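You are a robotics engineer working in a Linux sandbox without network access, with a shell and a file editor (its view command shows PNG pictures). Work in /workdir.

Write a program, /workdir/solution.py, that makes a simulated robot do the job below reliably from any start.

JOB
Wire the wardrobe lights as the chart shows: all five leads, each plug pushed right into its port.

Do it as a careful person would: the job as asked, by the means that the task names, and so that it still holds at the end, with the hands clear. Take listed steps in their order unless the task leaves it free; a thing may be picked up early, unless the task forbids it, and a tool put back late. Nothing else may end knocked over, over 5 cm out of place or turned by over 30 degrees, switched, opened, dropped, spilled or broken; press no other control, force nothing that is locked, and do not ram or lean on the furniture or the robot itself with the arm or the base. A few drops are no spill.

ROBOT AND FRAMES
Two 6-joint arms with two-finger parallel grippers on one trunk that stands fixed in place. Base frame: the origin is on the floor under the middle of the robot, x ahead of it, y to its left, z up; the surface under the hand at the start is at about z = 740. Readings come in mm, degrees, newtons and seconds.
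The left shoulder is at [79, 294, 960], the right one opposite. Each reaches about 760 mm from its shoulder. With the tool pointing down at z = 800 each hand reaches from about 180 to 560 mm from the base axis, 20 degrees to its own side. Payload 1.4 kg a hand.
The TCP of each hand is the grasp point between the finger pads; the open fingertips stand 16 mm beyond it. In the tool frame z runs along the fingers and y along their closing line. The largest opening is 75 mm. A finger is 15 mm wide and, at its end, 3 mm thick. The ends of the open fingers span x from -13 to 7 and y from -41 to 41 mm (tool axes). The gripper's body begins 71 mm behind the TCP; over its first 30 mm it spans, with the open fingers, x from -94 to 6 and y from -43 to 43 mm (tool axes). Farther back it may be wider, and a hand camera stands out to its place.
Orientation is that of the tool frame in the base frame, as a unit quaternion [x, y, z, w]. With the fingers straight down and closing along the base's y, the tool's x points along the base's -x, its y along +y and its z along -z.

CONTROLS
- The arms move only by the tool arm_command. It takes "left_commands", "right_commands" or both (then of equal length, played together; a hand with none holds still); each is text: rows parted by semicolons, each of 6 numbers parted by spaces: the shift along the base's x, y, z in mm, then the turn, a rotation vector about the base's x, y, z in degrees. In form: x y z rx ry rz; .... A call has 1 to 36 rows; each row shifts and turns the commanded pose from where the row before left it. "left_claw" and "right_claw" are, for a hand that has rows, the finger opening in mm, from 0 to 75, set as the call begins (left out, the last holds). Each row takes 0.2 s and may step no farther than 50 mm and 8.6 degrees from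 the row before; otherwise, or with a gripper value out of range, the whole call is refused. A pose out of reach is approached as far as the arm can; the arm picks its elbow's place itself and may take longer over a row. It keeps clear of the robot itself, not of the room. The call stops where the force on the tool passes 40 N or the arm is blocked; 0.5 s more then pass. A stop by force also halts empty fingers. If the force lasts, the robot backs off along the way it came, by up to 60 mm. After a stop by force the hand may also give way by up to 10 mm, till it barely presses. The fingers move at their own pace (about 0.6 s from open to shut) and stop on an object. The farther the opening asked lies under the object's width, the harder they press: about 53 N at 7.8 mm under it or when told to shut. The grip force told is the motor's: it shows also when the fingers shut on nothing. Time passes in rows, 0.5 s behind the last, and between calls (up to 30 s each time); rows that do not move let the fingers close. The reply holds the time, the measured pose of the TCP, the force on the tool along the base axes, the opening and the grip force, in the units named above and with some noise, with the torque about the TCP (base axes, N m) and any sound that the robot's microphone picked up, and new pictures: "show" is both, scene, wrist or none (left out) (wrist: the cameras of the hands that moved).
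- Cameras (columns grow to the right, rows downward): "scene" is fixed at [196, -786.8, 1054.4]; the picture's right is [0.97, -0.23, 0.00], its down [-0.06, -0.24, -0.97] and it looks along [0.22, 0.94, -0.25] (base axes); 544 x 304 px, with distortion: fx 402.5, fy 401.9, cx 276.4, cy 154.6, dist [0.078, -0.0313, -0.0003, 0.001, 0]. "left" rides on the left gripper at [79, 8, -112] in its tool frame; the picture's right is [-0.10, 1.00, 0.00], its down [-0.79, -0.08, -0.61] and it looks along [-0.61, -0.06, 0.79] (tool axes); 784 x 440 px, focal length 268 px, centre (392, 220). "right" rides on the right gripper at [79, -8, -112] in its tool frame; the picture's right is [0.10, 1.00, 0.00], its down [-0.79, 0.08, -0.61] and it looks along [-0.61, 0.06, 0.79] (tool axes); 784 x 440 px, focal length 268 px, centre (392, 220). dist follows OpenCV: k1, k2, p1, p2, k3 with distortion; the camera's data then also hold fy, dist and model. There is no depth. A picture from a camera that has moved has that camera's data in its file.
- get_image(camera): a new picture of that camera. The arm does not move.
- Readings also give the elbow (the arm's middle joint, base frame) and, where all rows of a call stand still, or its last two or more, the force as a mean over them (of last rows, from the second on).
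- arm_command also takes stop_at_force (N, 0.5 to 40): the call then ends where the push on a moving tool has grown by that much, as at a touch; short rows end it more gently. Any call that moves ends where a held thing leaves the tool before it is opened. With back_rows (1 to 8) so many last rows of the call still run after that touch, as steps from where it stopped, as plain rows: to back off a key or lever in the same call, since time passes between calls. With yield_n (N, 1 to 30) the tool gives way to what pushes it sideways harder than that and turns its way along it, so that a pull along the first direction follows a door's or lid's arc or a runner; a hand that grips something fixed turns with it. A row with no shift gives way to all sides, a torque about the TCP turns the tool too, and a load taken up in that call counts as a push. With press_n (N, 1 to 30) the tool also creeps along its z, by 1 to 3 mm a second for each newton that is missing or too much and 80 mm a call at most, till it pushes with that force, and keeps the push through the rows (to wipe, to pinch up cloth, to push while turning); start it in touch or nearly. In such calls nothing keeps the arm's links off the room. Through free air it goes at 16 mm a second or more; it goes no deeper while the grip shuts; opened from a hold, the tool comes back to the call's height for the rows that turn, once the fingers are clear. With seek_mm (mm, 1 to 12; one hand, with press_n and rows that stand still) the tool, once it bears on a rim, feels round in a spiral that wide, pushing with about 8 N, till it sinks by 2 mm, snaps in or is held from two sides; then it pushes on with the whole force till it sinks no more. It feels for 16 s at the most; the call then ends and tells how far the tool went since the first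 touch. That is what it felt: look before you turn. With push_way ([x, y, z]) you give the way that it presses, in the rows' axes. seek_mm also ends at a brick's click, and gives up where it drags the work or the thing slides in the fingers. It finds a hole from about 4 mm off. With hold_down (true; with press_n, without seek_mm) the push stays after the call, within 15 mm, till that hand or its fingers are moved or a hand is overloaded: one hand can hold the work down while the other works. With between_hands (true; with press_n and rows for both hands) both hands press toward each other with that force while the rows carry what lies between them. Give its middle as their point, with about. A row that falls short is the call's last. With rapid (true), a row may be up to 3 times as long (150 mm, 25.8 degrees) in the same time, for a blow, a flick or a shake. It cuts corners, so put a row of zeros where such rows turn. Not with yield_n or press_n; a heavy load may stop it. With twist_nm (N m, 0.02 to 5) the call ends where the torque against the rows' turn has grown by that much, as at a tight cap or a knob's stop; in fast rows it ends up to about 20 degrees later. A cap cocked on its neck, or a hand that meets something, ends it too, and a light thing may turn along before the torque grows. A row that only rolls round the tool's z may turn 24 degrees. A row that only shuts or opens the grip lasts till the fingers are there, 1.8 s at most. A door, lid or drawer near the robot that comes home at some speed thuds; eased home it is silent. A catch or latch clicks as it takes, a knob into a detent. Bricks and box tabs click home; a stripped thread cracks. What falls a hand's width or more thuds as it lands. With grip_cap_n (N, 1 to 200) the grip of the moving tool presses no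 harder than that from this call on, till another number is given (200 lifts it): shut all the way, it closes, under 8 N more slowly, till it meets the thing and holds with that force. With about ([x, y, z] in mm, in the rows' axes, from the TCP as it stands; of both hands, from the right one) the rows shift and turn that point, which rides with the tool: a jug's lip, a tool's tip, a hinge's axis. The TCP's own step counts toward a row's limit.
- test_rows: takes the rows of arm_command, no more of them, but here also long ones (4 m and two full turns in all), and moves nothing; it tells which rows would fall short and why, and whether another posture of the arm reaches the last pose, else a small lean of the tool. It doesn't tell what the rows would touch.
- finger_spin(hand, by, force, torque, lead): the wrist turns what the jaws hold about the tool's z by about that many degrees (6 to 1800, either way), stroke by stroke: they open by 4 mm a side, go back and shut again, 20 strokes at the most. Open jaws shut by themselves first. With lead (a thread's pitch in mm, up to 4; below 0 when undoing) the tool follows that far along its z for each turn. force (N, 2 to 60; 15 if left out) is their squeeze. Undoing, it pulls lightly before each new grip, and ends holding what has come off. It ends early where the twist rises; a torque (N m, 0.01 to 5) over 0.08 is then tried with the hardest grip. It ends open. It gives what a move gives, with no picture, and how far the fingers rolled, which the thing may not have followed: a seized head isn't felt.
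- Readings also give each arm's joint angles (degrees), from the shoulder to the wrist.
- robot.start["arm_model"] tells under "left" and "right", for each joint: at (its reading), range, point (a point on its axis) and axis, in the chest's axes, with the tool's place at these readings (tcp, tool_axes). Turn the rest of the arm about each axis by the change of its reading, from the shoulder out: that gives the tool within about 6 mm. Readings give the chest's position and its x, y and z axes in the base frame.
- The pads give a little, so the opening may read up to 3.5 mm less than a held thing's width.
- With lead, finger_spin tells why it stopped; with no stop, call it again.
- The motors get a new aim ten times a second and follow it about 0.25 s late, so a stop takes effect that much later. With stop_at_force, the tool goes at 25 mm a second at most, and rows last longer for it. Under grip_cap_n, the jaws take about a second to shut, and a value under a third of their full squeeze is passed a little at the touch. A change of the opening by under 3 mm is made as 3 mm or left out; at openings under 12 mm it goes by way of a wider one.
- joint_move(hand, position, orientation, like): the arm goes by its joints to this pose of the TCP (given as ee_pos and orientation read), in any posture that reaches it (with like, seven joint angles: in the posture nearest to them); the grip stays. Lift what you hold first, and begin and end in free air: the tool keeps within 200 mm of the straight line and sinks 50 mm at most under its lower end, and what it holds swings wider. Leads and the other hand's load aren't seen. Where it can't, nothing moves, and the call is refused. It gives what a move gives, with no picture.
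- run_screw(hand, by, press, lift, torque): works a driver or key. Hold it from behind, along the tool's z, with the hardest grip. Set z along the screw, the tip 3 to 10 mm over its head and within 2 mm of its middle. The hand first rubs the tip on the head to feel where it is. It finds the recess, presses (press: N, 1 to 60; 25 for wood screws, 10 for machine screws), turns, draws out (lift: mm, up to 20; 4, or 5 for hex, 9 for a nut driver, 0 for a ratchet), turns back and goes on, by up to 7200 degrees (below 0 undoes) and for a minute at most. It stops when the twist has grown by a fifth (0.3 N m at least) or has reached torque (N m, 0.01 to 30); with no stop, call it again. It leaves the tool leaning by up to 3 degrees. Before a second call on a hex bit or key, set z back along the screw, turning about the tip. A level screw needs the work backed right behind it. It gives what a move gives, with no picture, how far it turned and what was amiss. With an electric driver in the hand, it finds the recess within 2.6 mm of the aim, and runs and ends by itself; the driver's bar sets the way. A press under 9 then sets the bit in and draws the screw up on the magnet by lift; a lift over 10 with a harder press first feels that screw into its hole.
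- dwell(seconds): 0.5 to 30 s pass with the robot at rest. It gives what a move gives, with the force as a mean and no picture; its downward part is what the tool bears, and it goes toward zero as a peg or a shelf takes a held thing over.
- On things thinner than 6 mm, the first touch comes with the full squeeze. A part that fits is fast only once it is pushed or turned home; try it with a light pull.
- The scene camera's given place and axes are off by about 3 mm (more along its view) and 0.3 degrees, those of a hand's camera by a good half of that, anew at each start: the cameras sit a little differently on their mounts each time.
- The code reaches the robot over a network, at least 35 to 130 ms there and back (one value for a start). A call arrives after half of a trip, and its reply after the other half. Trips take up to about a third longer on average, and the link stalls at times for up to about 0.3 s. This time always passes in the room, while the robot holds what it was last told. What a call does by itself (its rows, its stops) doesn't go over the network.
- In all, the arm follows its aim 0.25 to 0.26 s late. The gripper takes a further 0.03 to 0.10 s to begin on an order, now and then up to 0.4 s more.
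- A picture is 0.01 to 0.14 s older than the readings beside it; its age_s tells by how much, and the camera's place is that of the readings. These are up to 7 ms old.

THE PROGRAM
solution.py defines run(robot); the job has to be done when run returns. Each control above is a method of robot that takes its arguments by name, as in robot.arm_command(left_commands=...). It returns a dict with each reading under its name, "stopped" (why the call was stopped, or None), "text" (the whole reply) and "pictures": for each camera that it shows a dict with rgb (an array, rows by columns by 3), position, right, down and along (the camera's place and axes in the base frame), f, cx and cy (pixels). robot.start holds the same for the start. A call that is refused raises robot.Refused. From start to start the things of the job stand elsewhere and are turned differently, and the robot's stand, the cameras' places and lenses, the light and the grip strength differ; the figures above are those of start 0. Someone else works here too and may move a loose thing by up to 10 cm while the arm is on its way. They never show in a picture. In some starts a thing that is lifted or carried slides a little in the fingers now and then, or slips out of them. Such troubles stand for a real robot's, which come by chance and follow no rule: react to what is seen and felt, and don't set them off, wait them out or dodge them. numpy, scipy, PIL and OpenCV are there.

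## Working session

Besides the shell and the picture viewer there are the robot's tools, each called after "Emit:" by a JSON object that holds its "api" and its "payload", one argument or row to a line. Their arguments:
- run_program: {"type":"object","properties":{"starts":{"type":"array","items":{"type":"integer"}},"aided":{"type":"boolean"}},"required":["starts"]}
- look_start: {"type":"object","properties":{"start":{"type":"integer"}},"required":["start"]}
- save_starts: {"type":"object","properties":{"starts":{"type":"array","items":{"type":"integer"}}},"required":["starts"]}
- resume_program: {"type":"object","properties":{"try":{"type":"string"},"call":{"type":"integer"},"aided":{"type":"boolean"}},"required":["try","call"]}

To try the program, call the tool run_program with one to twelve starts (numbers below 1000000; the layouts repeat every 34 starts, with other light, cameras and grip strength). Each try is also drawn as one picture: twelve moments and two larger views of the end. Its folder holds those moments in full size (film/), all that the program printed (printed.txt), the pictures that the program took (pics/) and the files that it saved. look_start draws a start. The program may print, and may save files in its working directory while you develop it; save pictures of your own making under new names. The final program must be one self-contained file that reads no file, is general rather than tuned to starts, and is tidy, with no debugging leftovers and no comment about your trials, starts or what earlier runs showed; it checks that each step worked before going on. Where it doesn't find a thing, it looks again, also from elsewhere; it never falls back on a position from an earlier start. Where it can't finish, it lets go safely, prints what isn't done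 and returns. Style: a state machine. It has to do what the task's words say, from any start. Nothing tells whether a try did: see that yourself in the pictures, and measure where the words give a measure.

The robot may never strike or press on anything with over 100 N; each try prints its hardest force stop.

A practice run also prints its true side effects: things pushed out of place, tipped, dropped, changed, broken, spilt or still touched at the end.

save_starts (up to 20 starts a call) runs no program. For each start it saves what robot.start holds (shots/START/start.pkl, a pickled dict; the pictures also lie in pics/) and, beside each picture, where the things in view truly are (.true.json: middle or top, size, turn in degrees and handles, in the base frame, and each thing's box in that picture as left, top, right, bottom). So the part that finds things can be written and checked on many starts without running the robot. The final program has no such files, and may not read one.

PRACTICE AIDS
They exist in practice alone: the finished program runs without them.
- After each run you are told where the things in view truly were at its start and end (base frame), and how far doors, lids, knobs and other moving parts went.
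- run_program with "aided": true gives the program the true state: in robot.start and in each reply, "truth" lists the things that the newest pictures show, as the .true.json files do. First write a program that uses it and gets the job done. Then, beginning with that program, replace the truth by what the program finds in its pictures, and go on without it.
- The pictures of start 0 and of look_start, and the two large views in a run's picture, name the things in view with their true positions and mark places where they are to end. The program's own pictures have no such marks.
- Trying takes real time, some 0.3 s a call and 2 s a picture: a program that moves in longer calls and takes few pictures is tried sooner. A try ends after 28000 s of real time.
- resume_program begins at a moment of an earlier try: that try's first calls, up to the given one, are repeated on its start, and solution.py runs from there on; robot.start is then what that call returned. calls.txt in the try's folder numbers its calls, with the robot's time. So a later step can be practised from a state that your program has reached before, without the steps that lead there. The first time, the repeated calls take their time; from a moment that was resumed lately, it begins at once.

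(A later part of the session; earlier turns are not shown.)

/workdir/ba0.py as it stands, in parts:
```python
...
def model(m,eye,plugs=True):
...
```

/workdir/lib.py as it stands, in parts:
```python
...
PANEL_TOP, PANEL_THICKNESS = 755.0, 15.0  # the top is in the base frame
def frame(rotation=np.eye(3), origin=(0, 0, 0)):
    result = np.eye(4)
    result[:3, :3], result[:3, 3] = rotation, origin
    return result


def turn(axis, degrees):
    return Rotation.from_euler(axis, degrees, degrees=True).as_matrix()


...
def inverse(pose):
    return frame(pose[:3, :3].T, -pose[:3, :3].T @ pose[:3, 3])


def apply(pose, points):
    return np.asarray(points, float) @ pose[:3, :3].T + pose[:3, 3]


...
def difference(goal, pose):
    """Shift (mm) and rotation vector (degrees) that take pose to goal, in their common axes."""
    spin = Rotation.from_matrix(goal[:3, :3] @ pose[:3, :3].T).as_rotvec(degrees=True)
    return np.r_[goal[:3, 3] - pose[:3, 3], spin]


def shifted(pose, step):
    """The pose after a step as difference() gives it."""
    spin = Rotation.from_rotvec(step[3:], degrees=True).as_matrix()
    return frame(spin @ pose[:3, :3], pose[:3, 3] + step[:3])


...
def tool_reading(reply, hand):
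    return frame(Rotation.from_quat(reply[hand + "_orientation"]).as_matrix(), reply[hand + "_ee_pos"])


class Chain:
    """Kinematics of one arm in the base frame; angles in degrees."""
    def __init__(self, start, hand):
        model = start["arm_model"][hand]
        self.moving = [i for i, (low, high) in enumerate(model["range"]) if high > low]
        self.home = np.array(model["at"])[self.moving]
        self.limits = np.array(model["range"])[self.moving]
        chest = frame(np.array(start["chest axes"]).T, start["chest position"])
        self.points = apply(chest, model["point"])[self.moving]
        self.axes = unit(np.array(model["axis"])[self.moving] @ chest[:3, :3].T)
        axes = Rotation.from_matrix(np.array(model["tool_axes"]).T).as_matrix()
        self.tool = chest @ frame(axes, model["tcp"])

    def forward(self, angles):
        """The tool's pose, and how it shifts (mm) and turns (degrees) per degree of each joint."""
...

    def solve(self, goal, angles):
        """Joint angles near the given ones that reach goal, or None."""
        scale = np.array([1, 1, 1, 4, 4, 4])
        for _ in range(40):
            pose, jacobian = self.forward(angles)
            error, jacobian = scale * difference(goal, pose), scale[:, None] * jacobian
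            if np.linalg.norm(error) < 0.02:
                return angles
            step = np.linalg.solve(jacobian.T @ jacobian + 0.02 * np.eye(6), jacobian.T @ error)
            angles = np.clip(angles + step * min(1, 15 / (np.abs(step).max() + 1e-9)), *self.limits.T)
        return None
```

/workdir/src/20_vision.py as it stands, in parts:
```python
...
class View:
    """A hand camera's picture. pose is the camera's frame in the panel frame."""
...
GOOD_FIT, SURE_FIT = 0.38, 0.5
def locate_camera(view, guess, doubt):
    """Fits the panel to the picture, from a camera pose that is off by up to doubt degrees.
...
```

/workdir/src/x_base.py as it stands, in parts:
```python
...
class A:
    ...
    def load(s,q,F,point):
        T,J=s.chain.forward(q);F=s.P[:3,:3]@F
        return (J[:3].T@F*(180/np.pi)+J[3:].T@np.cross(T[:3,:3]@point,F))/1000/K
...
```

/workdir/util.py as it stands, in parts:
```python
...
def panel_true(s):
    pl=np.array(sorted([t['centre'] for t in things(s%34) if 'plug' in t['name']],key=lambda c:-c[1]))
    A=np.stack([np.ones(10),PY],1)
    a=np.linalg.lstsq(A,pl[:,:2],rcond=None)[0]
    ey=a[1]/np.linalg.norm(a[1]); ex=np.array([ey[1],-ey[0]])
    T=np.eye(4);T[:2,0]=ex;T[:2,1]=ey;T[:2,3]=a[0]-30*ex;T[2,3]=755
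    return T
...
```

```bash
cd /workdir && cat > src/32_arm.py <<'E'
STIFFNESS = np.array([1.35, 1.4, 1.35, 0.22, 0.22, 0.22])   # of the joints, N m per degree
STICKING = np.array([0.35, 0.9, 0.6, 0.5, 0.55, 0.42])      # degrees that friction holds them back
SHAKE = np.outer((1.6, -1.45, 1.3, -1.15, 1.0, -0.85, 0.7, -0.5, 0.3, 0), STICKING)
GRIP = np.array([2.0, 0, 11.0])         # where the fingers take a plug, in the tool frame
CAMERA = np.array([79.0, 0, -112.0])
# Balls around the hand and wrist in the tool frame: x, y, z, radius.
HAND_BALLS = np.array([(0, 0, -5, 22), (-12, 0, -45, 38), (-45, 0, -90, 68), (25, 0, -115, 35),
                       (79, 0, -115, 38), (-44, 0, -150, 50), (-65, 0, -185, 50), (-44, 0, -240, 50)])


def hand_at(point, tilt=0.0, heading=0.0):
    """The tool with its grip at point and its fingers down, but tilted forward along heading."""
    axes = turn("z", heading) @ turn("y", 180 - tilt)
    return frame(axes, np.asarray(point, float) - axes @ GRIP)


def gap_between(first, second):
    """The room between two hands at these tool poses."""
    one, other = (apply(pose, HAND_BALLS[:, :3]) for pose in (first, second))
    distances = np.linalg.norm(one[:, None] - other, axis=2)
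    return np.min(distances - HAND_BALLS[:, 3, None] - HAND_BALLS[:, 3])


def clear_of_trunk(reading):
    x, _, z = apply(reading, CAMERA)
    return (x > 200 or z > 885) and reading[0, 3] > 205


class Arm:
    """One arm. Its poses are those of the tool in the panel frame, unless they are readings."""

    def __init__(self, rig, hand):
        self.rig, self.hand = rig, hand
        self.side = 1 if hand == "left" else -1
        self.chain = Chain(rig.reply, hand)
        self.aim = self.reading         # where the commands so far would bring it without friction
        self.error = np.zeros(6)        # from the reading to the true pose, as last seen
        self.seen_at = None
        self.view = None

    @property
    def reading(self):
        return tool_reading(self.rig.reply, self.hand)

    @property
    def angles(self):
        return np.array(self.rig.reply[self.hand + "_joint angles"])[self.chain.moving]

    @property
    def opening(self):
        return self.rig.reply[self.hand + "_grip_width"]

    @property
    def pose(self):
        return inverse(self.rig.panel) @ shifted(self.reading, self.error)

    def reading_for(self, pose):
        return shifted(self.rig.panel @ pose, -self.error)

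    def posture(self, pose):
        """Joint angles for a pose that the arm takes with some room to spare, or None."""
        reading = self.reading_for(pose)
        angles = self.chain.solve(reading, self.chain.middle) if clear_of_trunk(reading) else None
        if angles is None or not 30 < angles[2] < 155:
            return None
        return angles if np.abs(angles[:, None] - self.chain.limits).min() > 8 else None

    def lead(self, angles, force):
        """How far the joints' command has to lead for the grip to push with force (panel axes)."""
        pose, jacobian = self.chain.forward(angles)
        force = self.rig.panel[:3, :3] @ force
        moment = np.cross(pose[:3, :3] @ GRIP, force)
        return (np.degrees(jacobian[:3].T @ force) + jacobian[3:].T @ moment) / 1000 / STIFFNESS

    def play(self, readings, stride=40.0, claw=None, look=False):
        """Moves through these readings and rests. Tells whether nothing cut the move short."""
        rows, aim = [], self.aim
        for reading in readings:
            step = difference(reading, aim)
            count = int(max(np.linalg.norm(step[:3]) / stride, np.linalg.norm(step[3:]) / 7)) + 1
            rows += [step / count] * count
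            aim = reading
        rows += [np.zeros(6)] * (2 if rows else 4)
        while rows:
            batch, rows = rows[:36], rows[36:]
            options = {self.hand + "_commands": ";".join(" ".join(f"{v:.3f}" for v in row) for row in batch)}
            if claw is not None:
                options[self.hand + "_claw"] = claw
            reply = self.rig.command(show="wrist" if look and not rows else "none", **options)
            if reply["stopped"] or "out of reach" in reply["text"]:
                self.aim = self.reading
                if look:
                    self.play([], look=True)
                return False
        self.aim = aim
        if look:
            self.view = View(reply["pictures"][self.hand], self.reading, self.opening)
        return True

    def move(self, *poses, **options):
        return self.play([self.reading_for(pose) for pose in poses], **options)

    def drive(self, postures, **options):
        return self.play([self.chain.forward(angles)[0] for angles in postures], **options)

    def angles_for(self, pose):
        return self.chain.solve(self.reading_for(pose), self.angles, nearest=True)

    def settle(self, pose, free=True, **options):
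        """Moves to a pose and shakes the joints' friction off; in free air it learns the sag."""
        done = self.drive(self.angles_for(pose) + np.r_[np.zeros((1, 6)), SHAKE], stride=15, **options)
        if done and free:
            self.aim = shifted(self.aim, 0.6 * difference(self.reading, self.aim))
        return done

    def locate(self):
        """Finds the hand's true pose from its last picture. Tells whether the panel was found."""
        view = self.view
        near = self.seen_at is not None and np.linalg.norm(self.reading[:3, 3] - self.seen_at) < 70
        for doubt in (3.0, 8.0) if near else (6.0, 10.0):
            view.pose, share = locate_camera(view, self.pose @ view.mount, doubt)
            if share > GOOD_FIT:
                self.error = difference(self.rig.panel @ view.pose @ inverse(view.mount), self.reading)
                self.seen_at = self.reading[:3, 3]
                return True
        return False


class Rig:
    """The robot, its last reply, and the panel's frame in the base frame."""

    def __init__(self, robot):
        self.robot, self.reply = robot, robot.start
        self.panel = frame(origin=(400, 0, PANEL_TOP))
        self.sounds = ""
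        self.left, self.right = self.arms = Arm(self, "left"), Arm(self, "right")

    def command(self, **options):
        self.reply = self.robot.arm_command(**options)
        self.sounds += str(self.reply.get("heard", ""))
        return self.reply

    def other(self, arm):
        return self.right if arm is self.left else self.left
E
python3 - <<'E'
s=open('/workdir/src/30_chain.py').read()
s=s.replace('''        self.tool = chest @ frame(axes, model["tcp"])
''','''        self.tool = chest @ frame(axes, model["tcp"])
        self.middle = np.array([0.0, 35, 100, 30, 90, 0])
''')
s=s.replace('''def solve(self, goal, angles):
        """Joint angles near the given ones that reach goal, or None."""''','''def solve(self, goal, angles, nearest=False):
        """Joint angles near the given ones that reach goal; else the nearest to it, or None."""''')
s=s.replace("        return None","        return angles if nearest else None").replace("range(40)","range(25)")
open('/workdir/src/30_chain.py','w').write(s)
E
cat > mk.sh <<'E'
./build.sh lib.py src/10_geom.py src/20_vision.py src/25_plug.py src/27_find.py src/30_chain.py src/32_arm.py $(ls src/40_job.py 2>/dev/null)
E
sh mk.sh
cat > t13.py <<'E'
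from dev import *
np.set_printoptions(suppress=True,linewidth=200,precision=1)
jobs=[(122,40),(165,80),(245,180),(365,320),(285,220),(-2,-140),(-48,0),(-342,-330),(-218,-40),(-172,-235)]
class R: pass
for s in (14,15,11,5,24,8,28,22,21,1,29,23,17,19,32,0):
    r=R();r.start=pickle.load(open(f'shots/{s}/start.pkl','rb'));rig=Rig(r);rig.panel=panel_true(s);line=f'{s:2d} {rig.panel[:2,3].round()} '
    for y,p in jobs:
        txt=''
        for a in rig.arms:
            ok=[t for t in(5,10,15,20,25,30,35) if all(a.posture(hand_at(g,t)) is not None for g in((25,y,5),(25,y,55),(72,p,17),(62,p,55)))]
            if ok: txt+=f'{a.hand[0]}{ok[0]}-{ok[-1]} '
        line+=txt.ljust(14)+'|'
    print(line)
E
time python3 t13.py
```

```text
14 [ 461. -171.] r5-35         |r10-35        |l20-35 r25-35 |l5-35         |l15-35 r35-35 |r5-35         |r5-35         |r10-35        |r5-35         |r5-35         |
15 [ 446. -165.] r5-35         |l35-35 r10-35 |l15-35 r20-35 |l5-35         |l10-35 r30-35 |r5-35         |r5-35         |r10-35        |r5-35         |r5-35         |
11 [ 463. -126.] r15-35        |l30-35 r20-35 |l15-35 r35-35 |l5-35         |l10-35        |r5-35         |r10-35        |r5-35         |r5-35         |r5-35         |
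 5 [ 347. -136.] l15-35 r5-35  |l5-35 r5-35   |l5-35 r10-35  |l5-35         |l5-35 r20-35  |r5-35         |r5-35         |r5-35         |r5-35         |r5-35         |
24 [ 349. -113.] l10-35 r5-35  |l5-35 r5-35   |l5-35 r20-35  |l5-35         |l5-35 r35-35  |r5-35         |l30-35 r5-35  |r5-35         |r5-35         |r5-35         |
 8 [ 440. -105.] l30-35 r10-35 |l20-35 r20-35 |l5-35         |l5-35         |l5-35         |r5-35         |r5-35         |r5-35         |r5-35         |r5-35         |
28 [445. -50.] l20-35 r25-35 |l15-35 r35-35 |l5-35         |l5-35         |l5-35         |r5-35         |l30-35 r10-35 |r5-35         |r5-35         |r5-35         |
22 [437. -37.] l15-35 r25-35 |l10-35 r35-35 |l5-35         |l5-35         |l5-35         |r5-35         |l25-35 r10-35 |r5-35         |r5-35         |r5-35         |
21 [442. -13.] l15-35 r30-35 |l10-35        |l5-35         |l5-35         |l5-35         |r5-35         |l20-35 r15-35 |r5-35         |r10-35        |r5-35         |
 1 [441. -10.] l15-35 r30-35 |l10-35        |l5-35         |l5-35         |l5-35         |r5-35         |l20-35 r15-35 |r5-35         |r10-35        |r5-35         |
29 [455.  10.] l15-35        |l10-35        |l5-35         |l5-35         |l5-35         |r15-35        |l20-35 r20-35 |r5-35         |r15-35        |r5-35         |
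23 [440.  74.] l5-35         |l5-35         |l5-35         |l5-35         |l5-35         |l30-35 r20-35 |l10-35 r30-35 |r5-35         |r20-35        |r5-35         |
17 [398.  60.] l5-35         |l5-35         |l5-35         |l5-35         |l5-35         |l25-35 r10-35 |l5-35 r20-35  |r5-35         |l35-35 r10-35 |r5-35         |
19 [354.  63.] l5-35         |l5-35         |l5-35         |l5-35         |l5-35         |l10-35 r5-35  |l5-35 r10-35  |r5-35         |l25-35 r5-35  |r5-35         |
32 [336. -23.] l5-35 r5-35   |l5-35 r20-35  |l5-35         |l5-35         |l5-35         |l35-35 r5-35  |l5-35 r5-35   |r5-35         |r5-35         |r5-35         |
 0 [347.  25.] l5-35 r25-35  |l5-35         |l5-35         |l5-35         |l5-35         |l20-35 r5-35  |l5-35 r5-35   |r5-35         |r5-35         |r5-35         |
real	0m11.364s
user	0m11.398s
sys	0m0.070s
```

```bash
cd /workdir && ls && ls src && cat mk.sh build.sh && cat src/10_geom.py src/20_vision.py
```

```text
V.pkl
V1.pkl
ba0.py
ba1.py
ba2.py
build.sh
chart.py
dev.py
err.pkl
inst.pkl
lib.py
m1.pkl
mk.sh
mont.py
pics
plot.py
runs
shots
show.py
solution.py
src
start0
startposes.pkl
summ.py
t1.py
t10.py
t11.py
t12.py
t13.py
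t2.py
t3.py
t4.py
t5.py
t6.py
t7.py
t8.py
t9.py
util.py
v
zoom.py
10_geom.py
20_vision.py
25_plug.py
27_find.py
30_chain.py
32_arm.py
x_base.py
x_exp1.py
x_exp2.py
x_exp3.py
x_exp4.py
x_exp5.py
./build.sh lib.py src/10_geom.py src/20_vision.py src/25_plug.py src/27_find.py src/30_chain.py src/32_arm.py $(ls src/40_job.py 2>/dev/null)
#!/bin/bash
# joins the parts: build.sh out part...
out=$1; shift
python3 - "$out" "$@" <<'P'
import sys
open(sys.argv[1],'w').write('\n\n\n'.join(open(f).read().strip('\n') for f in sys.argv[2:])+'\n')
P
import itertools

import cv2
import numpy as np
from scipy.spatial.transform import Rotation

# ----------------------------------------------------------------------------------------------
# The kit, in mm. Panel frame: x towards the port faces, y to the left, z up from the panel's top.
# ----------------------------------------------------------------------------------------------
FACE_X, PORT_Z, PORT_RADIUS = 90.0, 17.0, 2.8
PORT_Y = {"DRIVER OUT": 320.5, "SWITCH IN": 220.3, "SWITCH OUT": 180.2, "SPLITTER IN": 80.0,
          "SPLITTER 1": 40.0, "SPLITTER 2": 0.0, "SPLITTER 3": -40.0,
          "LIGHT 1": -140.0, "LIGHT 2": -235.0, "LIGHT 3": -330.0}
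LIGHT_Y = [y for name, y in PORT_Y.items() if name.startswith("LIGHT")]
LENS_X, LENS_Z, LENS_RADIUS = 127.0, 22.5, 25.0
DARK, BLUE, BRIGHT, RED = range(4)      # how a thing stands out from what is around it
HOUSINGS = [((FACE_X, 290.5, 0), (149.7, 380.4, 30.5), DARK),
            ((FACE_X, 157.7, 0), (129.6, 242.7, 30.7), BLUE),
            ((FACE_X, -62.3, 0), (134.7, 102.5, 30.7), BLUE)]
HOUSINGS += [((FACE_X, y - 12, 0), (108.0, y + 12, 29.3), DARK) for y in LIGHT_Y]
BEVEL = 1.5
PANEL_HALF = np.array([160.0, 400.0])
PANEL_TOP, PANEL_THICKNESS = 755.0, 15.0  # the top is in the base frame


def frame(rotation=np.eye(3), origin=(0, 0, 0)):
    result = np.eye(4)
    result[:3, :3], result[:3, 3] = rotation, origin
    return result


def turn(axis, degrees):
    return Rotation.from_euler(axis, degrees, degrees=True).as_matrix()


def nudge(step):
    """The frame for a shift (mm) and a rotation vector (rad)."""
    return frame(Rotation.from_rotvec(step[3:]).as_matrix(), step[:3])


def inverse(pose):
    return frame(pose[:3, :3].T, -pose[:3, :3].T @ pose[:3, 3])


def apply(pose, points):
    return np.asarray(points, float) @ pose[:3, :3].T + pose[:3, 3]


def unit(vectors):
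    return vectors / (np.linalg.norm(vectors, axis=-1, keepdims=True) + 1e-12)


def difference(goal, pose):
    """Shift (mm) and rotation vector (degrees) that take pose to goal, in their common axes."""
    spin = Rotation.from_matrix(goal[:3, :3] @ pose[:3, :3].T).as_rotvec(degrees=True)
    return np.r_[goal[:3, 3] - pose[:3, 3], spin]


def shifted(pose, step):
    """The pose after a step as difference() gives it."""
    spin = Rotation.from_rotvec(step[3:], degrees=True).as_matrix()
    return frame(spin @ pose[:3, :3], pose[:3, 3] + step[:3])
# ----------------------------------------------------------------------------------------------
# Pictures, and fitting outlines to them
# ----------------------------------------------------------------------------------------------
# Convex parts of one finger in the tool frame, y counted outward from its pad.
FINGER_PARTS = [[(7, 0, 15), (6, 3, 15), (-9, 0, 16), (-9, 3, 16), (4, 0, -25), (2, 15, -20),
                 (-18, 0, -25), (-18, 15, -20)],
                [(4, 0, -25), (2, 15, -20), (-18, 0, -25), (-18, 15, -20), (-2, 0, -62),
                 (-2, 29, -60), (-32, 0, -62), (-32, 29, -60)]]
PALM = [(x, y, z) for x in (-94, 0) for y in (-43, 43) for z in (-66, -100)]


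class View:
    """A hand camera's picture. pose is the camera's frame in the panel frame."""

    def __init__(self, picture, tool, opening):
        self.rgb = np.ascontiguousarray(picture["rgb"]).astype(np.float32)
        self.focal = picture["f"]
        self.centre = np.array([picture["cx"], picture["cy"]]) - 0.5
        self.size = np.array(self.rgb.shape[1::-1])
        axes = np.stack([picture["right"], picture["down"], picture["along"]], 1)
        self.read = frame(Rotation.from_matrix(axes).as_matrix(), picture["position"])
        self.mount = inverse(tool) @ self.read
        self.pose = None
        red, green, blue = cv2.split(cv2.GaussianBlur(self.rgb, (0, 0), 0.6))
        grey = (red + green + blue) / 3
        self.grey = grey
        # Each of these rises on the way out of a thing of its kind.
        self.channels = cv2.merge([np.maximum(red, blue), 1.5 * (red - blue), -grey, green - red])
        self.gripper = self.gripper_mask(opening)

    def pixels(self, local):
        return local[..., :2] / np.maximum(local[..., 2:], 1.0) * self.focal + self.centre

    def project(self, points, pose=None):
        return self.pixels(apply(inverse(self.pose if pose is None else pose), points))

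    def gripper_mask(self, opening):
        mask = np.zeros(self.grey.shape, np.uint8)
        parts = [np.array(PALM, float)]
        parts += [(np.array(part) + (0, opening / 2, 0)) * (1, side, 1)
                  for part in FINGER_PARTS for side in (1, -1)]
        for part in parts:
            hull = cv2.convexHull(self.project(part, self.mount).round().astype(np.int32))
            cv2.fillConvexPoly(mask, hull, 1)
        return cv2.dilate(mask, np.ones((9, 9), np.uint8))

    def sees(self, pixels, margin=3):
        inside = np.all((pixels > margin) & (pixels < self.size - 1 - margin), -1)
        return inside & (sample(self.gripper, pixels, cv2.INTER_NEAREST) == 0)


def sample(image, pixels, how=cv2.INTER_LINEAR):
    where = np.ascontiguousarray(pixels, np.float32)
    flat = where.reshape(-1, where.shape[-2], 2) if where.ndim > 2 else where[None]
    values = cv2.remap(image, flat, None, how, borderMode=cv2.BORDER_REPLICATE)
    return values.reshape(where.shape[:-1] + image.shape[2:])


def picture_normals(view, data, camera):
    """The way out of an outline at each of its points, as the camera sees it."""
    pixels = view.project(data[:, :3], camera)
    along = unit(view.project(data[:, :3] + 0.2 * data[:, 3:6], camera) - pixels)
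    outward = view.project(data[:, :3] + 0.2 * data[:, 6:9], camera) - pixels
    normals = along[:, ::-1] * (1, -1)
    return normals * np.sign(np.sum(normals * outward, 1, keepdims=True))


class Outline:
    """Points on a model's outline, with the way along it, the way out of it, and its kind."""

    def __init__(self):
        self.parts = []

    def add(self, points, along, outward, kind):
        count = len(points)
        self.parts.append(np.c_[points, np.broadcast_to(along, (count, 3)),
                                np.broadcast_to(outward, (count, 3)), np.full(count, kind)])

    def line(self, start, end, outward, kind, spacing=1.0):
        start, end = np.asarray(start, float), np.asarray(end, float)
        count = max(2, int(np.linalg.norm(end - start) / spacing))
        share = (np.arange(count)[:, None] + 0.5) / count
        self.add(start + share * (end - start), unit(end - start), outward, kind)

    def circle(self, centre, first, second, radius, kind, count):
        angle = np.arange(count)[:, None] * 2 * np.pi / count
        outward = np.cos(angle) * first + np.sin(angle) * second
        self.add(centre + radius * outward, np.cos(angle) * second - np.sin(angle) * first,
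                 outward, kind)

    def seen(self, view, camera, gap, hidden=None):
        """Points, picture normals and kinds of the visible part, thinned to one per gap pixels."""
        data = np.concatenate(self.parts)
        points, kinds = data[:, :3], data[:, 9].astype(int)
        pixels = view.project(points, camera)
        normals = picture_normals(view, data, camera)
        travelled = np.cumsum(np.r_[gap, np.linalg.norm(np.diff(pixels, axis=0), axis=1)]) // gap
        keep = (np.diff(travelled, prepend=0) > 0) & view.sees(pixels)
        if hidden is not None:
            keep[keep] = ~hidden(points[keep], camera[:3, 3])
        return points[keep], normals[keep], kinds[keep]


def behind_housings(points, eye, margin=-0.8):
    boxes = [(low, high) for low, high, _ in HOUSINGS]
    boxes += [((LENS_X - 27, y - 29, 0), (LENS_X + 27, y + 29, LENS_Z - 1)) for y in LIGHT_Y]
    low, high = np.array(boxes, float).transpose(1, 0, 2)[:, :, None]
    rays = eye - points + 1e-9
    first, second = (low - margin - points) / rays, (high + margin - points) / rays
    enter, leave = np.minimum(first, second).max(2), np.maximum(first, second).min(2)
    return np.any(leave > np.maximum(enter, 0), 0)


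def panel_outline(eye):
    outline = Outline()
    x, y, z = np.eye(3)
    for low, high, kind in HOUSINGS:
        corners = np.array([low, high], float)
        for axis, i, j in itertools.product(range(3), (0, 1), (0, 1)):
            a, b = [k for k in range(3) if k != axis]
            start = corners[0].copy()
            start[a], start[b] = corners[i, a], corners[j, b]
            first, second = (2 * i - 1) * np.eye(3)[a], (2 * j - 1) * np.eye(3)[b]
            if (first @ (eye - start) > 0) == (second @ (eye - start) > 0):
                continue
            along = np.eye(3)[axis]
            outward = unit(np.cross(along, eye - start))
            outward *= np.sign(outward @ (first + second))
            if second[2] >= 0:
                start += BEVEL * (outward - first - second)
            length = corners[1, axis] - corners[0, axis]
            outline.line(start + 2 * along, start + (length - 2) * along, outward, kind)
    for side in LIGHT_Y:
        outline.circle(np.array([LENS_X, side, LENS_Z]), x, y, LENS_RADIUS, BRIGHT, 120)
    for side in PORT_Y.values():
        outline.circle(np.array([FACE_X, side, PORT_Z]), y, z, PORT_RADIUS, DARK, 24)
    back, left = PANEL_HALF
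    outline.line((back, -left, 0), (back, left, 0), x, DARK, 6)
    for side in (1, -1):
        outline.line((0, side * left, 0), (back, side * left, 0), side * y, DARK, 6)
    return outline


def find_edges(view, pixels, normals, kinds, reach):
    """For each point the offset (px) along its normal to the likeliest edge, and its weight."""
    steps = np.arange(-2 * reach - 1, 2 * reach + 1.1, 0.5)
    line = pixels[:, None] + steps[:, None] * normals[:, None]
    along = (normals[:, ::-1] * (1, -1))[:, None]
    index = np.arange(len(pixels))
    profile = sum(sample(view.channels, line + k * along) for k in (-1, 0, 1))[index, :, kinds] / 3
    slope, steps = profile[:, 2:] - profile[:, :-2], steps[1:-1]
    before, middle, after = slope[:, :-2], slope[:, 1:-1], slope[:, 2:]
    peak = (middle >= before) & (middle > after) & (middle > 1.5)
    merit = peak * middle / (np.abs(middle) + 12) * np.exp(-0.5 * (steps[1:-1] / reach) ** 2)
    best = merit.argmax(1)
    before, middle, after = before[index, best], middle[index, best], after[index, best]
    offset = steps[1:-1][best] + 0.25 * (before - after) / np.minimum(before - 2 * middle + after, -1e-6)
    found = merit[index, best] > 0
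    return np.where(found, offset, 0), np.where(found, middle / (np.abs(middle) + 4), 0)


def fit_outline(view, seen, start, freedom, reaches):
    """Moves a model so that its outline lies on the picture's edges.

    start is the model's frame in the camera's, freedom a 6 x n matrix whose columns are the likely
    nudges to it, and seen(camera) its visible outline. Returns the new frame, the share of the
    outline that lies on an edge, and the number of points.
    """
    amounts = np.zeros(freedom.shape[1])
    share, count = 0.0, 0
    for reach in reaches:
        placed = start @ nudge(freedom @ amounts)
        points, normals, kinds = seen(inverse(placed))
        count = len(points)
        if count < 8:
            return start, 0.0, count
        pixels = view.pixels(apply(placed, points))
        offset, weight = find_edges(view, pixels, normals, kinds, reach)

        def across(trial):
            moved = view.pixels(apply(start @ nudge(freedom @ trial), points))
            return np.sum((moved - pixels) * normals, 1)

        slopes = np.stack([across(amounts + step) for step in 0.01 * np.eye(len(amounts))], 1) / 0.01
        change = np.zeros_like(amounts)
        for tolerance in (reach, reach / 2, reach / 3, reach / 3):
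            trust = weight / (1 + ((offset - slopes @ change) / tolerance) ** 2) ** 2 / reach
            normal = slopes.T @ (trust[:, None] * slopes) + np.eye(len(amounts))
            change = np.linalg.solve(normal, slopes.T @ (trust * offset) - amounts)
        amounts += change
        share = np.mean(weight * (np.abs(offset - slopes @ change) < 0.9))
    return start @ nudge(freedom @ amounts), share, count


def edge_slopes(view, blur):
    """The channels' slopes to the right and downward; none on the gripper or at the rim."""
    smooth = cv2.GaussianBlur(view.channels, (0, 0), blur)
    usable = np.pad(view.gripper[1:-1, 1:-1] == 0, 1)[..., None]
    return [cv2.Sobel(smooth, cv2.CV_32F, *order) * (blur / 8) * usable for order in ((1, 0), (0, 1))]


def edge_support(view, slopes, pixels, normals, kinds):
    """How well each of many placements (first axis of pixels) of an outline meets edges."""
    column, row = np.moveaxis(np.clip(pixels + 0.5, 0, view.size - 1).astype(int), -1, 0)
    right, down = (slope[row, column, kinds] for slope in slopes)
    outward = right * normals[:, 0] + down * normals[:, 1]
    outward -= 0.5 * np.abs(right * normals[:, 1] - down * normals[:, 0])
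    return np.mean(np.maximum(outward, 0) / (np.abs(outward) + 4), -1)


WRIST = np.array([0, 0, -190.0])        # in the tool frame; the hand's play turns it about here
GOOD_FIT, SURE_FIT = 0.38, 0.5


def locate_camera(view, guess, doubt):
    """Fits the panel to the picture, from a camera pose that is off by up to doubt degrees.

    Returns the camera's pose and the share of the panel's outline that was found.
    """
    def seen(camera):
        return panel_outline(camera[:3, 3]).seen(view, camera, 3.0, behind_housings)

    points, normals, kinds = seen(guess)
    if len(points) < 60:
        return guess, 0.0
    pivot = frame(view.mount[:3, :3].T, apply(inverse(view.mount), WRIST))
    grid = np.arange(-int(doubt / 0.6), int(doubt / 0.6) + 1) * 0.6
    spins = np.array(list(itertools.product(grid, grid, grid[len(grid) // 2 % 2::2])))
    turned = np.tile(np.eye(4), (len(spins), 1, 1))
    turned[:, :3, :3] = Rotation.from_rotvec(spins, degrees=True).as_matrix()
    cameras = guess @ pivot @ turned @ inverse(pivot)
    few = slice(None, None, max(1, len(points) // 200))
    local = (points[few] - cameras[:, None, :3, 3]) @ cameras[:, :3, :3]
    support = edge_support(view, edge_slopes(view, 2.5), view.pixels(local), normals[few], kinds[few])
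    results = []
    for _ in range(3):
        best = support.argmax()
        support[np.linalg.norm(spins - spins[best], axis=1) < 1.7] = -1
        about_eye = np.diag([8.0, 8, 8, 0.04, 0.04, 0.04])
        about_eye[:3, 3:] = 0.04 * np.cross(cameras[best, :3, 3], np.eye(3)).T
        placed, share, _ = fit_outline(view, seen, inverse(cameras[best]), about_eye, (7, 5, 4, 3, 2, 1.5))
        results.append((inverse(placed), share))
        if share > SURE_FIT:
            break
    return max(results, key=lambda result: result[1])


def search_panel(view):
    """Looks for the panel all over the bench. Returns what locate_camera does."""
    grid = np.array(list(itertools.product(np.arange(220, 600, 9.0), np.arange(-320, 240, 9.0))))
    data = np.concatenate(panel_outline(np.array([-100, 0, 300])).parts)
    data = data[np.r_[:len(data) - 190:8, len(data) - 190:len(data):4]]
    edges = edge_slopes(view, 4.0)
    cameras, supports = [], []
    for yaw in np.arange(-18, 19, 3.0):
        panels = np.tile(frame(turn("z", yaw), (0, 0, PANEL_TOP)), (len(grid), 1, 1))
        panels[:, :2, 3] = grid
        placed = np.linalg.inv(panels) @ view.read
        normals = picture_normals(view, data, placed[len(grid) // 2])
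        local = (data[:, :3] - placed[:, None, :3, 3]) @ placed[:, :3, :3]
        supports.append(edge_support(view, edges, view.pixels(local), normals, data[:, 9].astype(int)))
        cameras.append(placed)
    cameras, supports = np.concatenate(cameras), np.concatenate(supports)
    results = []
    for _ in range(6):
        best = cameras[supports.argmax()]
        supports[np.linalg.norm(cameras[:, :3, 3] - best[:3, 3], axis=1) < 35] = -1
        results.append(locate_camera(view, locate_camera(view, best, 3.0)[0], 1.2))
        if results[-1][1] > SURE_FIT:
            break
    return max(results, key=lambda result: result[1])
```

```bash
cd /workdir && cat src/25_plug.py src/27_find.py
```

```text
# Plug frame: x along the plug to its tip, origin in the middle of its eight-sided body.
PLUG_RADIUS, PLUG_HALF, BARREL = 5.5, 12.5, 10.0
TIP = np.array([PLUG_HALF + BARREL, 0, 0])
TAIL = -TIP
KIND = {"white": BRIGHT, "black": DARK, "red": RED}


def ring(x, radius, corners):
    angle = np.arange(corners) * 2 * np.pi / corners
    return np.c_[np.full(corners, x), radius * np.cos(angle), radius * np.sin(angle)]


PLUG_PARTS = [np.r_[ring(-PLUG_HALF, PLUG_RADIUS, 8), ring(PLUG_HALF, PLUG_RADIUS, 8)],
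              np.r_[ring(-PLUG_HALF, 4.2, 12), ring(TAIL[0], 2.7, 12)],
              np.r_[ring(TAIL[0], 2.4, 12), ring(TAIL[0] - 6, 2.6, 12)]]


def plug_outline(view, camera, kind, held):
    """The outline of a plug's body and tail, but for where its cord or the fingers cover it."""
    hulls, corners = [], []
    for part in PLUG_PARTS:
        pixels = view.project(part, camera).astype(np.float32)
        order = cv2.convexHull(pixels, returnPoints=False)[:, 0]
        hulls.append(pixels[order])
        corners.append(part[order])
    points, normals = [], []
    for index in (0, 1):
        hull, solid = hulls[index], corners[index]
        sides = np.roll(hull, -1, 0) - hull
        lengths = np.linalg.norm(sides, axis=1)
        places = np.arange(0, lengths.sum() - 0.01, 0.7)
        side = np.searchsorted(np.cumsum(lengths), places, "right")
        share = ((np.cumsum(lengths)[side] - places) / lengths[side])[:, None]
        found = share * solid[side] + (1 - share) * np.roll(solid, -1, 0)[side]
        pixels = view.project(found, camera)
        if held:
            keep = (np.abs(found[:, 1]) < 3.6) | (found[:, 0] < 1 - PLUG_HALF)
        else:
            keep = view.sees(pixels)
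        for other in hulls[:index] + hulls[index + 1:]:
            outward = unit(np.roll(other, -1, 0) - other)[:, ::-1] * (1, -1)
            keep &= np.max(np.sum((pixels[:, None] - other) * outward, 2), 1) > 0.5
        points.append(found[keep])
        normals.append((unit(sides[side])[:, ::-1] * (1, -1))[keep])
    points = np.concatenate(points)
    return points, np.concatenate(normals), np.full(len(points), kind)


def fit_plug(view, colour, guess, freedom, held=False, reaches=(4, 3, 2, 1.5)):
    """Fits a plug, whose frame in the camera's is about guess, to the picture."""
    def seen(camera):
        return plug_outline(view, camera, KIND[colour], held)

    return fit_outline(view, seen, guess, freedom, reaches)[:2]


def lying(x, y, heading):
    return frame(turn("z", heading), (x, y, PLUG_RADIUS))


ON_PANEL = np.diag([3.0, 3.0, 0.1, 0, 0.003, 0.1])
IN_FINGERS = np.diag([3.0, 0.3, 3.0, 0, 0.1, 0.015])
# ----------------------------------------------------------------------------------------------
# Finding plugs and following cords
# ----------------------------------------------------------------------------------------------
def disc(diameter):
    return cv2.getStructuringElement(cv2.MORPH_ELLIPSE, (diameter, diameter))


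class Plan:
    """A picture laid flat on the panel, one pixel to the millimetre."""
    HEIGHT = 4.0
    CORNER, SIZE = np.array([-250.0, -520.0]), (470, 1040)

    def __init__(self, view):
        self.view = view
        ground = np.stack(np.meshgrid(*map(np.arange, self.SIZE)), -1) + self.CORNER
        pixels = view.project(np.dstack([ground, np.full(ground.shape[:2], self.HEIGHT)]))
        self.visible = view.sees(pixels)
        red, green, blue = cv2.split(np.log(sample(view.rgb, pixels) + 10))
        tints = {"white": (green + blue) / 2, "black": -np.maximum(red, blue), "red": red - green}
        self.narrow = {}
        for colour, tint in tints.items():
            tint = cv2.GaussianBlur(tint, (0, 0), 0.8)
            self.narrow[colour] = cv2.morphologyEx(tint, cv2.MORPH_TOPHAT, disc(25)) * self.visible

    def at(self, image, points):
        return sample(image, points - self.CORNER)

    def under(self, points):
        """Where points off the panel's top appear in the plan."""
        eye = self.view.pose[:3, 3]
        return (eye + (points - eye) * (self.HEIGHT - eye[2]) / (points[..., 2:] - eye[2]))[..., :2]


def grid(*ranges):
    return np.array(list(itertools.product(*ranges)), float)


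# Places on a plug's body, on its tail, and around it.
PLUG_PROBES = [grid(range(-10, 11, 4), (-3, 0, 3)), grid((-15, -19, -23, -27), (0,)),
               grid(range(-12, 13, 4), (9.5,)), grid(range(-12, 13, 4), (-9.5,)),
               np.r_[grid((17, 21), (-5.5, 5.5)), grid((27, 31), (0,)), grid((-19, -23), (-6.5, 6.5))]]


def find_plugs(plan, colour):
    """Loose plugs of a colour as (merit, frame), the best first."""
    narrow, view = plan.narrow[colour], plan.view
    eye = view.pose[:3, 3]
    thick = cv2.GaussianBlur(cv2.morphologyEx(narrow, cv2.MORPH_OPEN, disc(7)), (0, 0), 4)
    rows, columns = np.nonzero((thick == cv2.dilate(thick, disc(13))) & (thick > 0.05))
    blobs = (plan.CORNER + np.c_[columns, rows])[np.argsort(-thick[rows, columns])]
    blobs = blobs[~behind_housings(np.c_[blobs, np.full(len(blobs), plan.HEIGHT)], eye, 5.0)]
    headings = np.arange(-180, 180, 7.5)
    turns = np.array([turn("z", heading)[:2, :2].T for heading in headings])
    shifts = grid(*[np.arange(-7.5, 8, 1.5)] * 2)
    found = []
    for blob in blobs[:40]:
        body, tail, *around = [plan.at(narrow, (blob + shifts)[:, None, None] + probes @ turns)
                               for probes in PLUG_PROBES]
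        likeness = body.mean(2) - 0.5 * body.std(2) + 0.5 * np.minimum(tail.mean(2), body.mean(2))
        likeness -= 0.6 * sum(part.mean(2) for part in around)
        if likeness.max() < 0.15:
            continue
        place, heading = np.unravel_index(likeness.argmax(), likeness.shape)
        on_panel = np.all(np.abs(blob) < PANEL_HALF)
        ray = np.r_[blob + shifts[place], plan.HEIGHT] - eye
        height = PLUG_RADIUS - (0 if on_panel else PANEL_THICKNESS)
        guess = frame(turn("z", headings[heading]), eye + ray * (height - eye[2]) / ray[2])
        fitted, share = fit_plug(view, colour, inverse(view.pose) @ guess, ON_PANEL)
        merit = share * min(likeness.max() / 0.55, 1) * (1 if on_panel else 0.7)
        found.append((merit, view.pose @ fitted))
    return sorted((entry for entry in found if entry[0] > 0.3), key=lambda entry: -entry[0])


WHITE_CORD = 350.0      # from tail to tail
LOST = 12.0             # the cost of a pair of plugs between which no cord is seen


def follow_cord(plan, plugs, first):
    """The cost of the smoothest way along white cord from one plug's tail to each of the others."""
    stride, bends = 5.0, np.radians(np.arange(-30, 31, 5.0))
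    cord = cv2.GaussianBlur(np.minimum(plan.narrow["white"] / 0.3, 1), (0, 0), 1.0)
    cord = np.where(plan.visible, cord, 0.6).astype(np.float32)
    tails, tips = (plan.under(np.array([apply(plug, end) for plug in plugs])) for end in (TAIL, TIP))
    inward = np.arctan2(*(tips - tails).T[::-1])
    place, way = tails[first][None], np.array([inward[first] + np.pi])
    bend, cost = np.zeros(1), np.zeros(1)
    best = np.full(len(plugs), LOST)
    for length in np.arange(stride, WHITE_CORD + 70, stride):
        way = way[:, None] + bends
        place = place[:, None] + stride * np.stack([np.cos(way), np.sin(way)], -1)
        cost = (cost[:, None] + np.maximum(0.9 - plan.at(cord, place), 0)
                + 2.0 * bends ** 2 + 4.0 * (bends - bend[:, None]) ** 2)
        order = np.argsort(cost, axis=None)
        place, way, cost = place.reshape(-1, 2)[order], way.ravel()[order], cost.ravel()[order]
        cells = np.round(np.c_[place / 1.5, way / 0.12]) @ (1, 1e4, 1e8)
        keep = np.sort(np.unique(cells, return_index=True)[1])[:500]
        place, way, cost, bend = place[keep], way[keep], cost[keep], bends[order[keep] % len(bends)]
        miss = np.sum((place[:, None] - tails) ** 2, 2) / 16 + 8 * (1 - np.cos(way[:, None] - inward))
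        best = np.minimum(best, (cost[:, None] + miss).min(0) + ((length - WHITE_CORD) / 25) ** 2)
        DEBUG.append((length, (cost[:, None] + miss).min(0), place[0]))
    return best
DEBUG=[]
```

```bash
cd /workdir && cat src/30_chain.py src/32_arm.py
```

```text
# ----------------------------------------------------------------------------------------------
# The arms
# ----------------------------------------------------------------------------------------------
def tool_reading(reply, hand):
    return frame(Rotation.from_quat(reply[hand + "_orientation"]).as_matrix(), reply[hand + "_ee_pos"])


class Chain:
    """Kinematics of one arm in the base frame; angles in degrees."""

    def __init__(self, start, hand):
        model = start["arm_model"][hand]
        self.moving = [i for i, (low, high) in enumerate(model["range"]) if high > low]
        self.home = np.array(model["at"])[self.moving]
        self.limits = np.array(model["range"])[self.moving]
        chest = frame(np.array(start["chest axes"]).T, start["chest position"])
        self.points = apply(chest, model["point"])[self.moving]
        self.axes = unit(np.array(model["axis"])[self.moving] @ chest[:3, :3].T)
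        axes = Rotation.from_matrix(np.array(model["tool_axes"]).T).as_matrix()
        self.tool = chest @ frame(axes, model["tcp"])
        self.middle = np.array([0.0, 35, 100, 30, 90, 0])

    def forward(self, angles):
        """The tool's pose, and how it shifts (mm) and turns (degrees) per degree of each joint."""
        carried, points, axes = np.eye(4), [], []
        for point, axis, change in zip(self.points, self.axes, angles - self.home):
            points.append(apply(carried, point))
            axes.append(carried[:3, :3] @ axis)
            spin = Rotation.from_rotvec(axis * change, degrees=True).as_matrix()
            carried = carried @ frame(spin, point - spin @ point)
        pose = carried @ self.tool
        return pose, np.r_[np.radians(np.cross(axes, pose[:3, 3] - points)).T, np.array(axes).T]

    def solve(self, goal, angles, nearest=False):
        """Joint angles near the given ones that reach goal; else the nearest to it, or None."""
        scale = np.array([1, 1, 1, 4, 4, 4])
        for _ in range(25):
            pose, jacobian = self.forward(angles)
            error, jacobian = scale * difference(goal, pose), scale[:, None] * jacobian
            if np.linalg.norm(error) < 0.02:
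                return angles
            step = np.linalg.solve(jacobian.T @ jacobian + 0.02 * np.eye(6), jacobian.T @ error)
            angles = np.clip(angles + step * min(1, 15 / (np.abs(step).max() + 1e-9)), *self.limits.T)
        return angles if nearest else None
STIFFNESS = np.array([1.35, 1.4, 1.35, 0.22, 0.22, 0.22])   # of the joints, N m per degree
STICKING = np.array([0.35, 0.9, 0.6, 0.5, 0.55, 0.42])      # degrees that friction holds them back
SHAKE = np.outer((1.6, -1.45, 1.3, -1.15, 1.0, -0.85, 0.7, -0.5, 0.3, 0), STICKING)
GRIP = np.array([2.0, 0, 11.0])         # where the fingers take a plug, in the tool frame
CAMERA = np.array([79.0, 0, -112.0])
# Balls around the hand and wrist in the tool frame: x, y, z, radius.
HAND_BALLS = np.array([(0, 0, -5, 22), (-12, 0, -45, 38), (-45, 0, -90, 68), (25, 0, -115, 35),
                       (79, 0, -115, 38), (-44, 0, -150, 50), (-65, 0, -185, 50), (-44, 0, -240, 50)])


def hand_at(point, tilt=0.0, heading=0.0):
    """The tool with its grip at point and its fingers down, but tilted forward along heading."""
    axes = turn("z", heading) @ turn("y", 180 - tilt)
    return frame(axes, np.asarray(point, float) - axes @ GRIP)


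def gap_between(first, second):
    """The room between two hands at these tool poses."""
    one, other = (apply(pose, HAND_BALLS[:, :3]) for pose in (first, second))
    distances = np.linalg.norm(one[:, None] - other, axis=2)
    return np.min(distances - HAND_BALLS[:, 3, None] - HAND_BALLS[:, 3])


def clear_of_trunk(reading):
    x, _, z = apply(reading, CAMERA)
    return (x > 200 or z > 885) and reading[0, 3] > 205


class Arm:
    """One arm. Its poses are those of the tool in the panel frame, unless they are readings."""

    def __init__(self, rig, hand):
        self.rig, self.hand = rig, hand
        self.side = 1 if hand == "left" else -1
        self.chain = Chain(rig.reply, hand)
        self.aim = self.reading         # where the commands so far would bring it without friction
        self.error = np.zeros(6)        # from the reading to the true pose, as last seen
        self.seen_at = None
        self.view = None

    @property
    def reading(self):
        return tool_reading(self.rig.reply, self.hand)

    @property
    def angles(self):
        return np.array(self.rig.reply[self.hand + "_joint angles"])[self.chain.moving]

    @property
    def opening(self):
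        return self.rig.reply[self.hand + "_grip_width"]

    @property
    def pose(self):
        return inverse(self.rig.panel) @ shifted(self.reading, self.error)

    def reading_for(self, pose):
        return shifted(self.rig.panel @ pose, -self.error)

    def posture(self, pose):
        """Joint angles for a pose that the arm takes with some room to spare, or None."""
        reading = self.reading_for(pose)
        angles = self.chain.solve(reading, self.chain.middle) if clear_of_trunk(reading) else None
        if angles is None or not 30 < angles[2] < 155:
            return None
        return angles if np.abs(angles[:, None] - self.chain.limits).min() > 8 else None

    def lead(self, angles, force):
        """How far the joints' command has to lead for the grip to push with force (panel axes)."""
        pose, jacobian = self.chain.forward(angles)
        force = self.rig.panel[:3, :3] @ force
        moment = np.cross(pose[:3, :3] @ GRIP, force)
        return (np.degrees(jacobian[:3].T @ force) + jacobian[3:].T @ moment) / 1000 / STIFFNESS

    def play(self, readings, stride=40.0, claw=None, look=False):
        """Moves through these readings and rests. Tells whether nothing cut the move short."""
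        rows, aim = [], self.aim
        for reading in readings:
            step = difference(reading, aim)
            count = int(max(np.linalg.norm(step[:3]) / stride, np.linalg.norm(step[3:]) / 7)) + 1
            rows += [step / count] * count
            aim = reading
        rows += [np.zeros(6)] * (2 if rows else 4)
        while rows:
            batch, rows = rows[:36], rows[36:]
            options = {self.hand + "_commands": ";".join(" ".join(f"{v:.3f}" for v in row) for row in batch)}
            if claw is not None:
                options[self.hand + "_claw"] = claw
            reply = self.rig.command(show="wrist" if look and not rows else "none", **options)
            if reply["stopped"] or "out of reach" in reply["text"]:
                self.aim = self.reading
                if look:
                    self.play([], look=True)
                return False
        self.aim = aim
        if look:
            self.view = View(reply["pictures"][self.hand], self.reading, self.opening)
        return True

    def move(self, *poses, **options):
        return self.play([self.reading_for(pose) for pose in poses], **options)

    def drive(self, postures, **options):
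        return self.play([self.chain.forward(angles)[0] for angles in postures], **options)

    def angles_for(self, pose):
        return self.chain.solve(self.reading_for(pose), self.angles, nearest=True)

    def settle(self, pose, free=True, **options):
        """Moves to a pose and shakes the joints' friction off; in free air it learns the sag."""
        done = self.drive(self.angles_for(pose) + np.r_[np.zeros((1, 6)), SHAKE], stride=15, **options)
        if done and free:
            self.aim = shifted(self.aim, 0.6 * difference(self.reading, self.aim))
        return done

    def locate(self):
        """Finds the hand's true pose from its last picture. Tells whether the panel was found."""
        view = self.view
        near = self.seen_at is not None and np.linalg.norm(self.reading[:3, 3] - self.seen_at) < 70
        for doubt in (3.0, 8.0) if near else (6.0, 10.0):
            view.pose, share = locate_camera(view, self.pose @ view.mount, doubt)
            if share > GOOD_FIT:
                self.error = difference(self.rig.panel @ view.pose @ inverse(view.mount), self.reading)
                self.seen_at = self.reading[:3, 3]
                return True
        return False


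class Rig:
    """The robot, its last reply, and the panel's frame in the base frame."""

    def __init__(self, robot):
        self.robot, self.reply = robot, robot.start
        self.panel = frame(origin=(400, 0, PANEL_TOP))
        self.sounds = ""
        self.left, self.right = self.arms = Arm(self, "left"), Arm(self, "right")

    def command(self, **options):
        self.reply = self.robot.arm_command(**options)
        self.sounds += str(self.reply.get("heard", ""))
        return self.reply

    def other(self, arm):
        return self.right if arm is self.left else self.left
```

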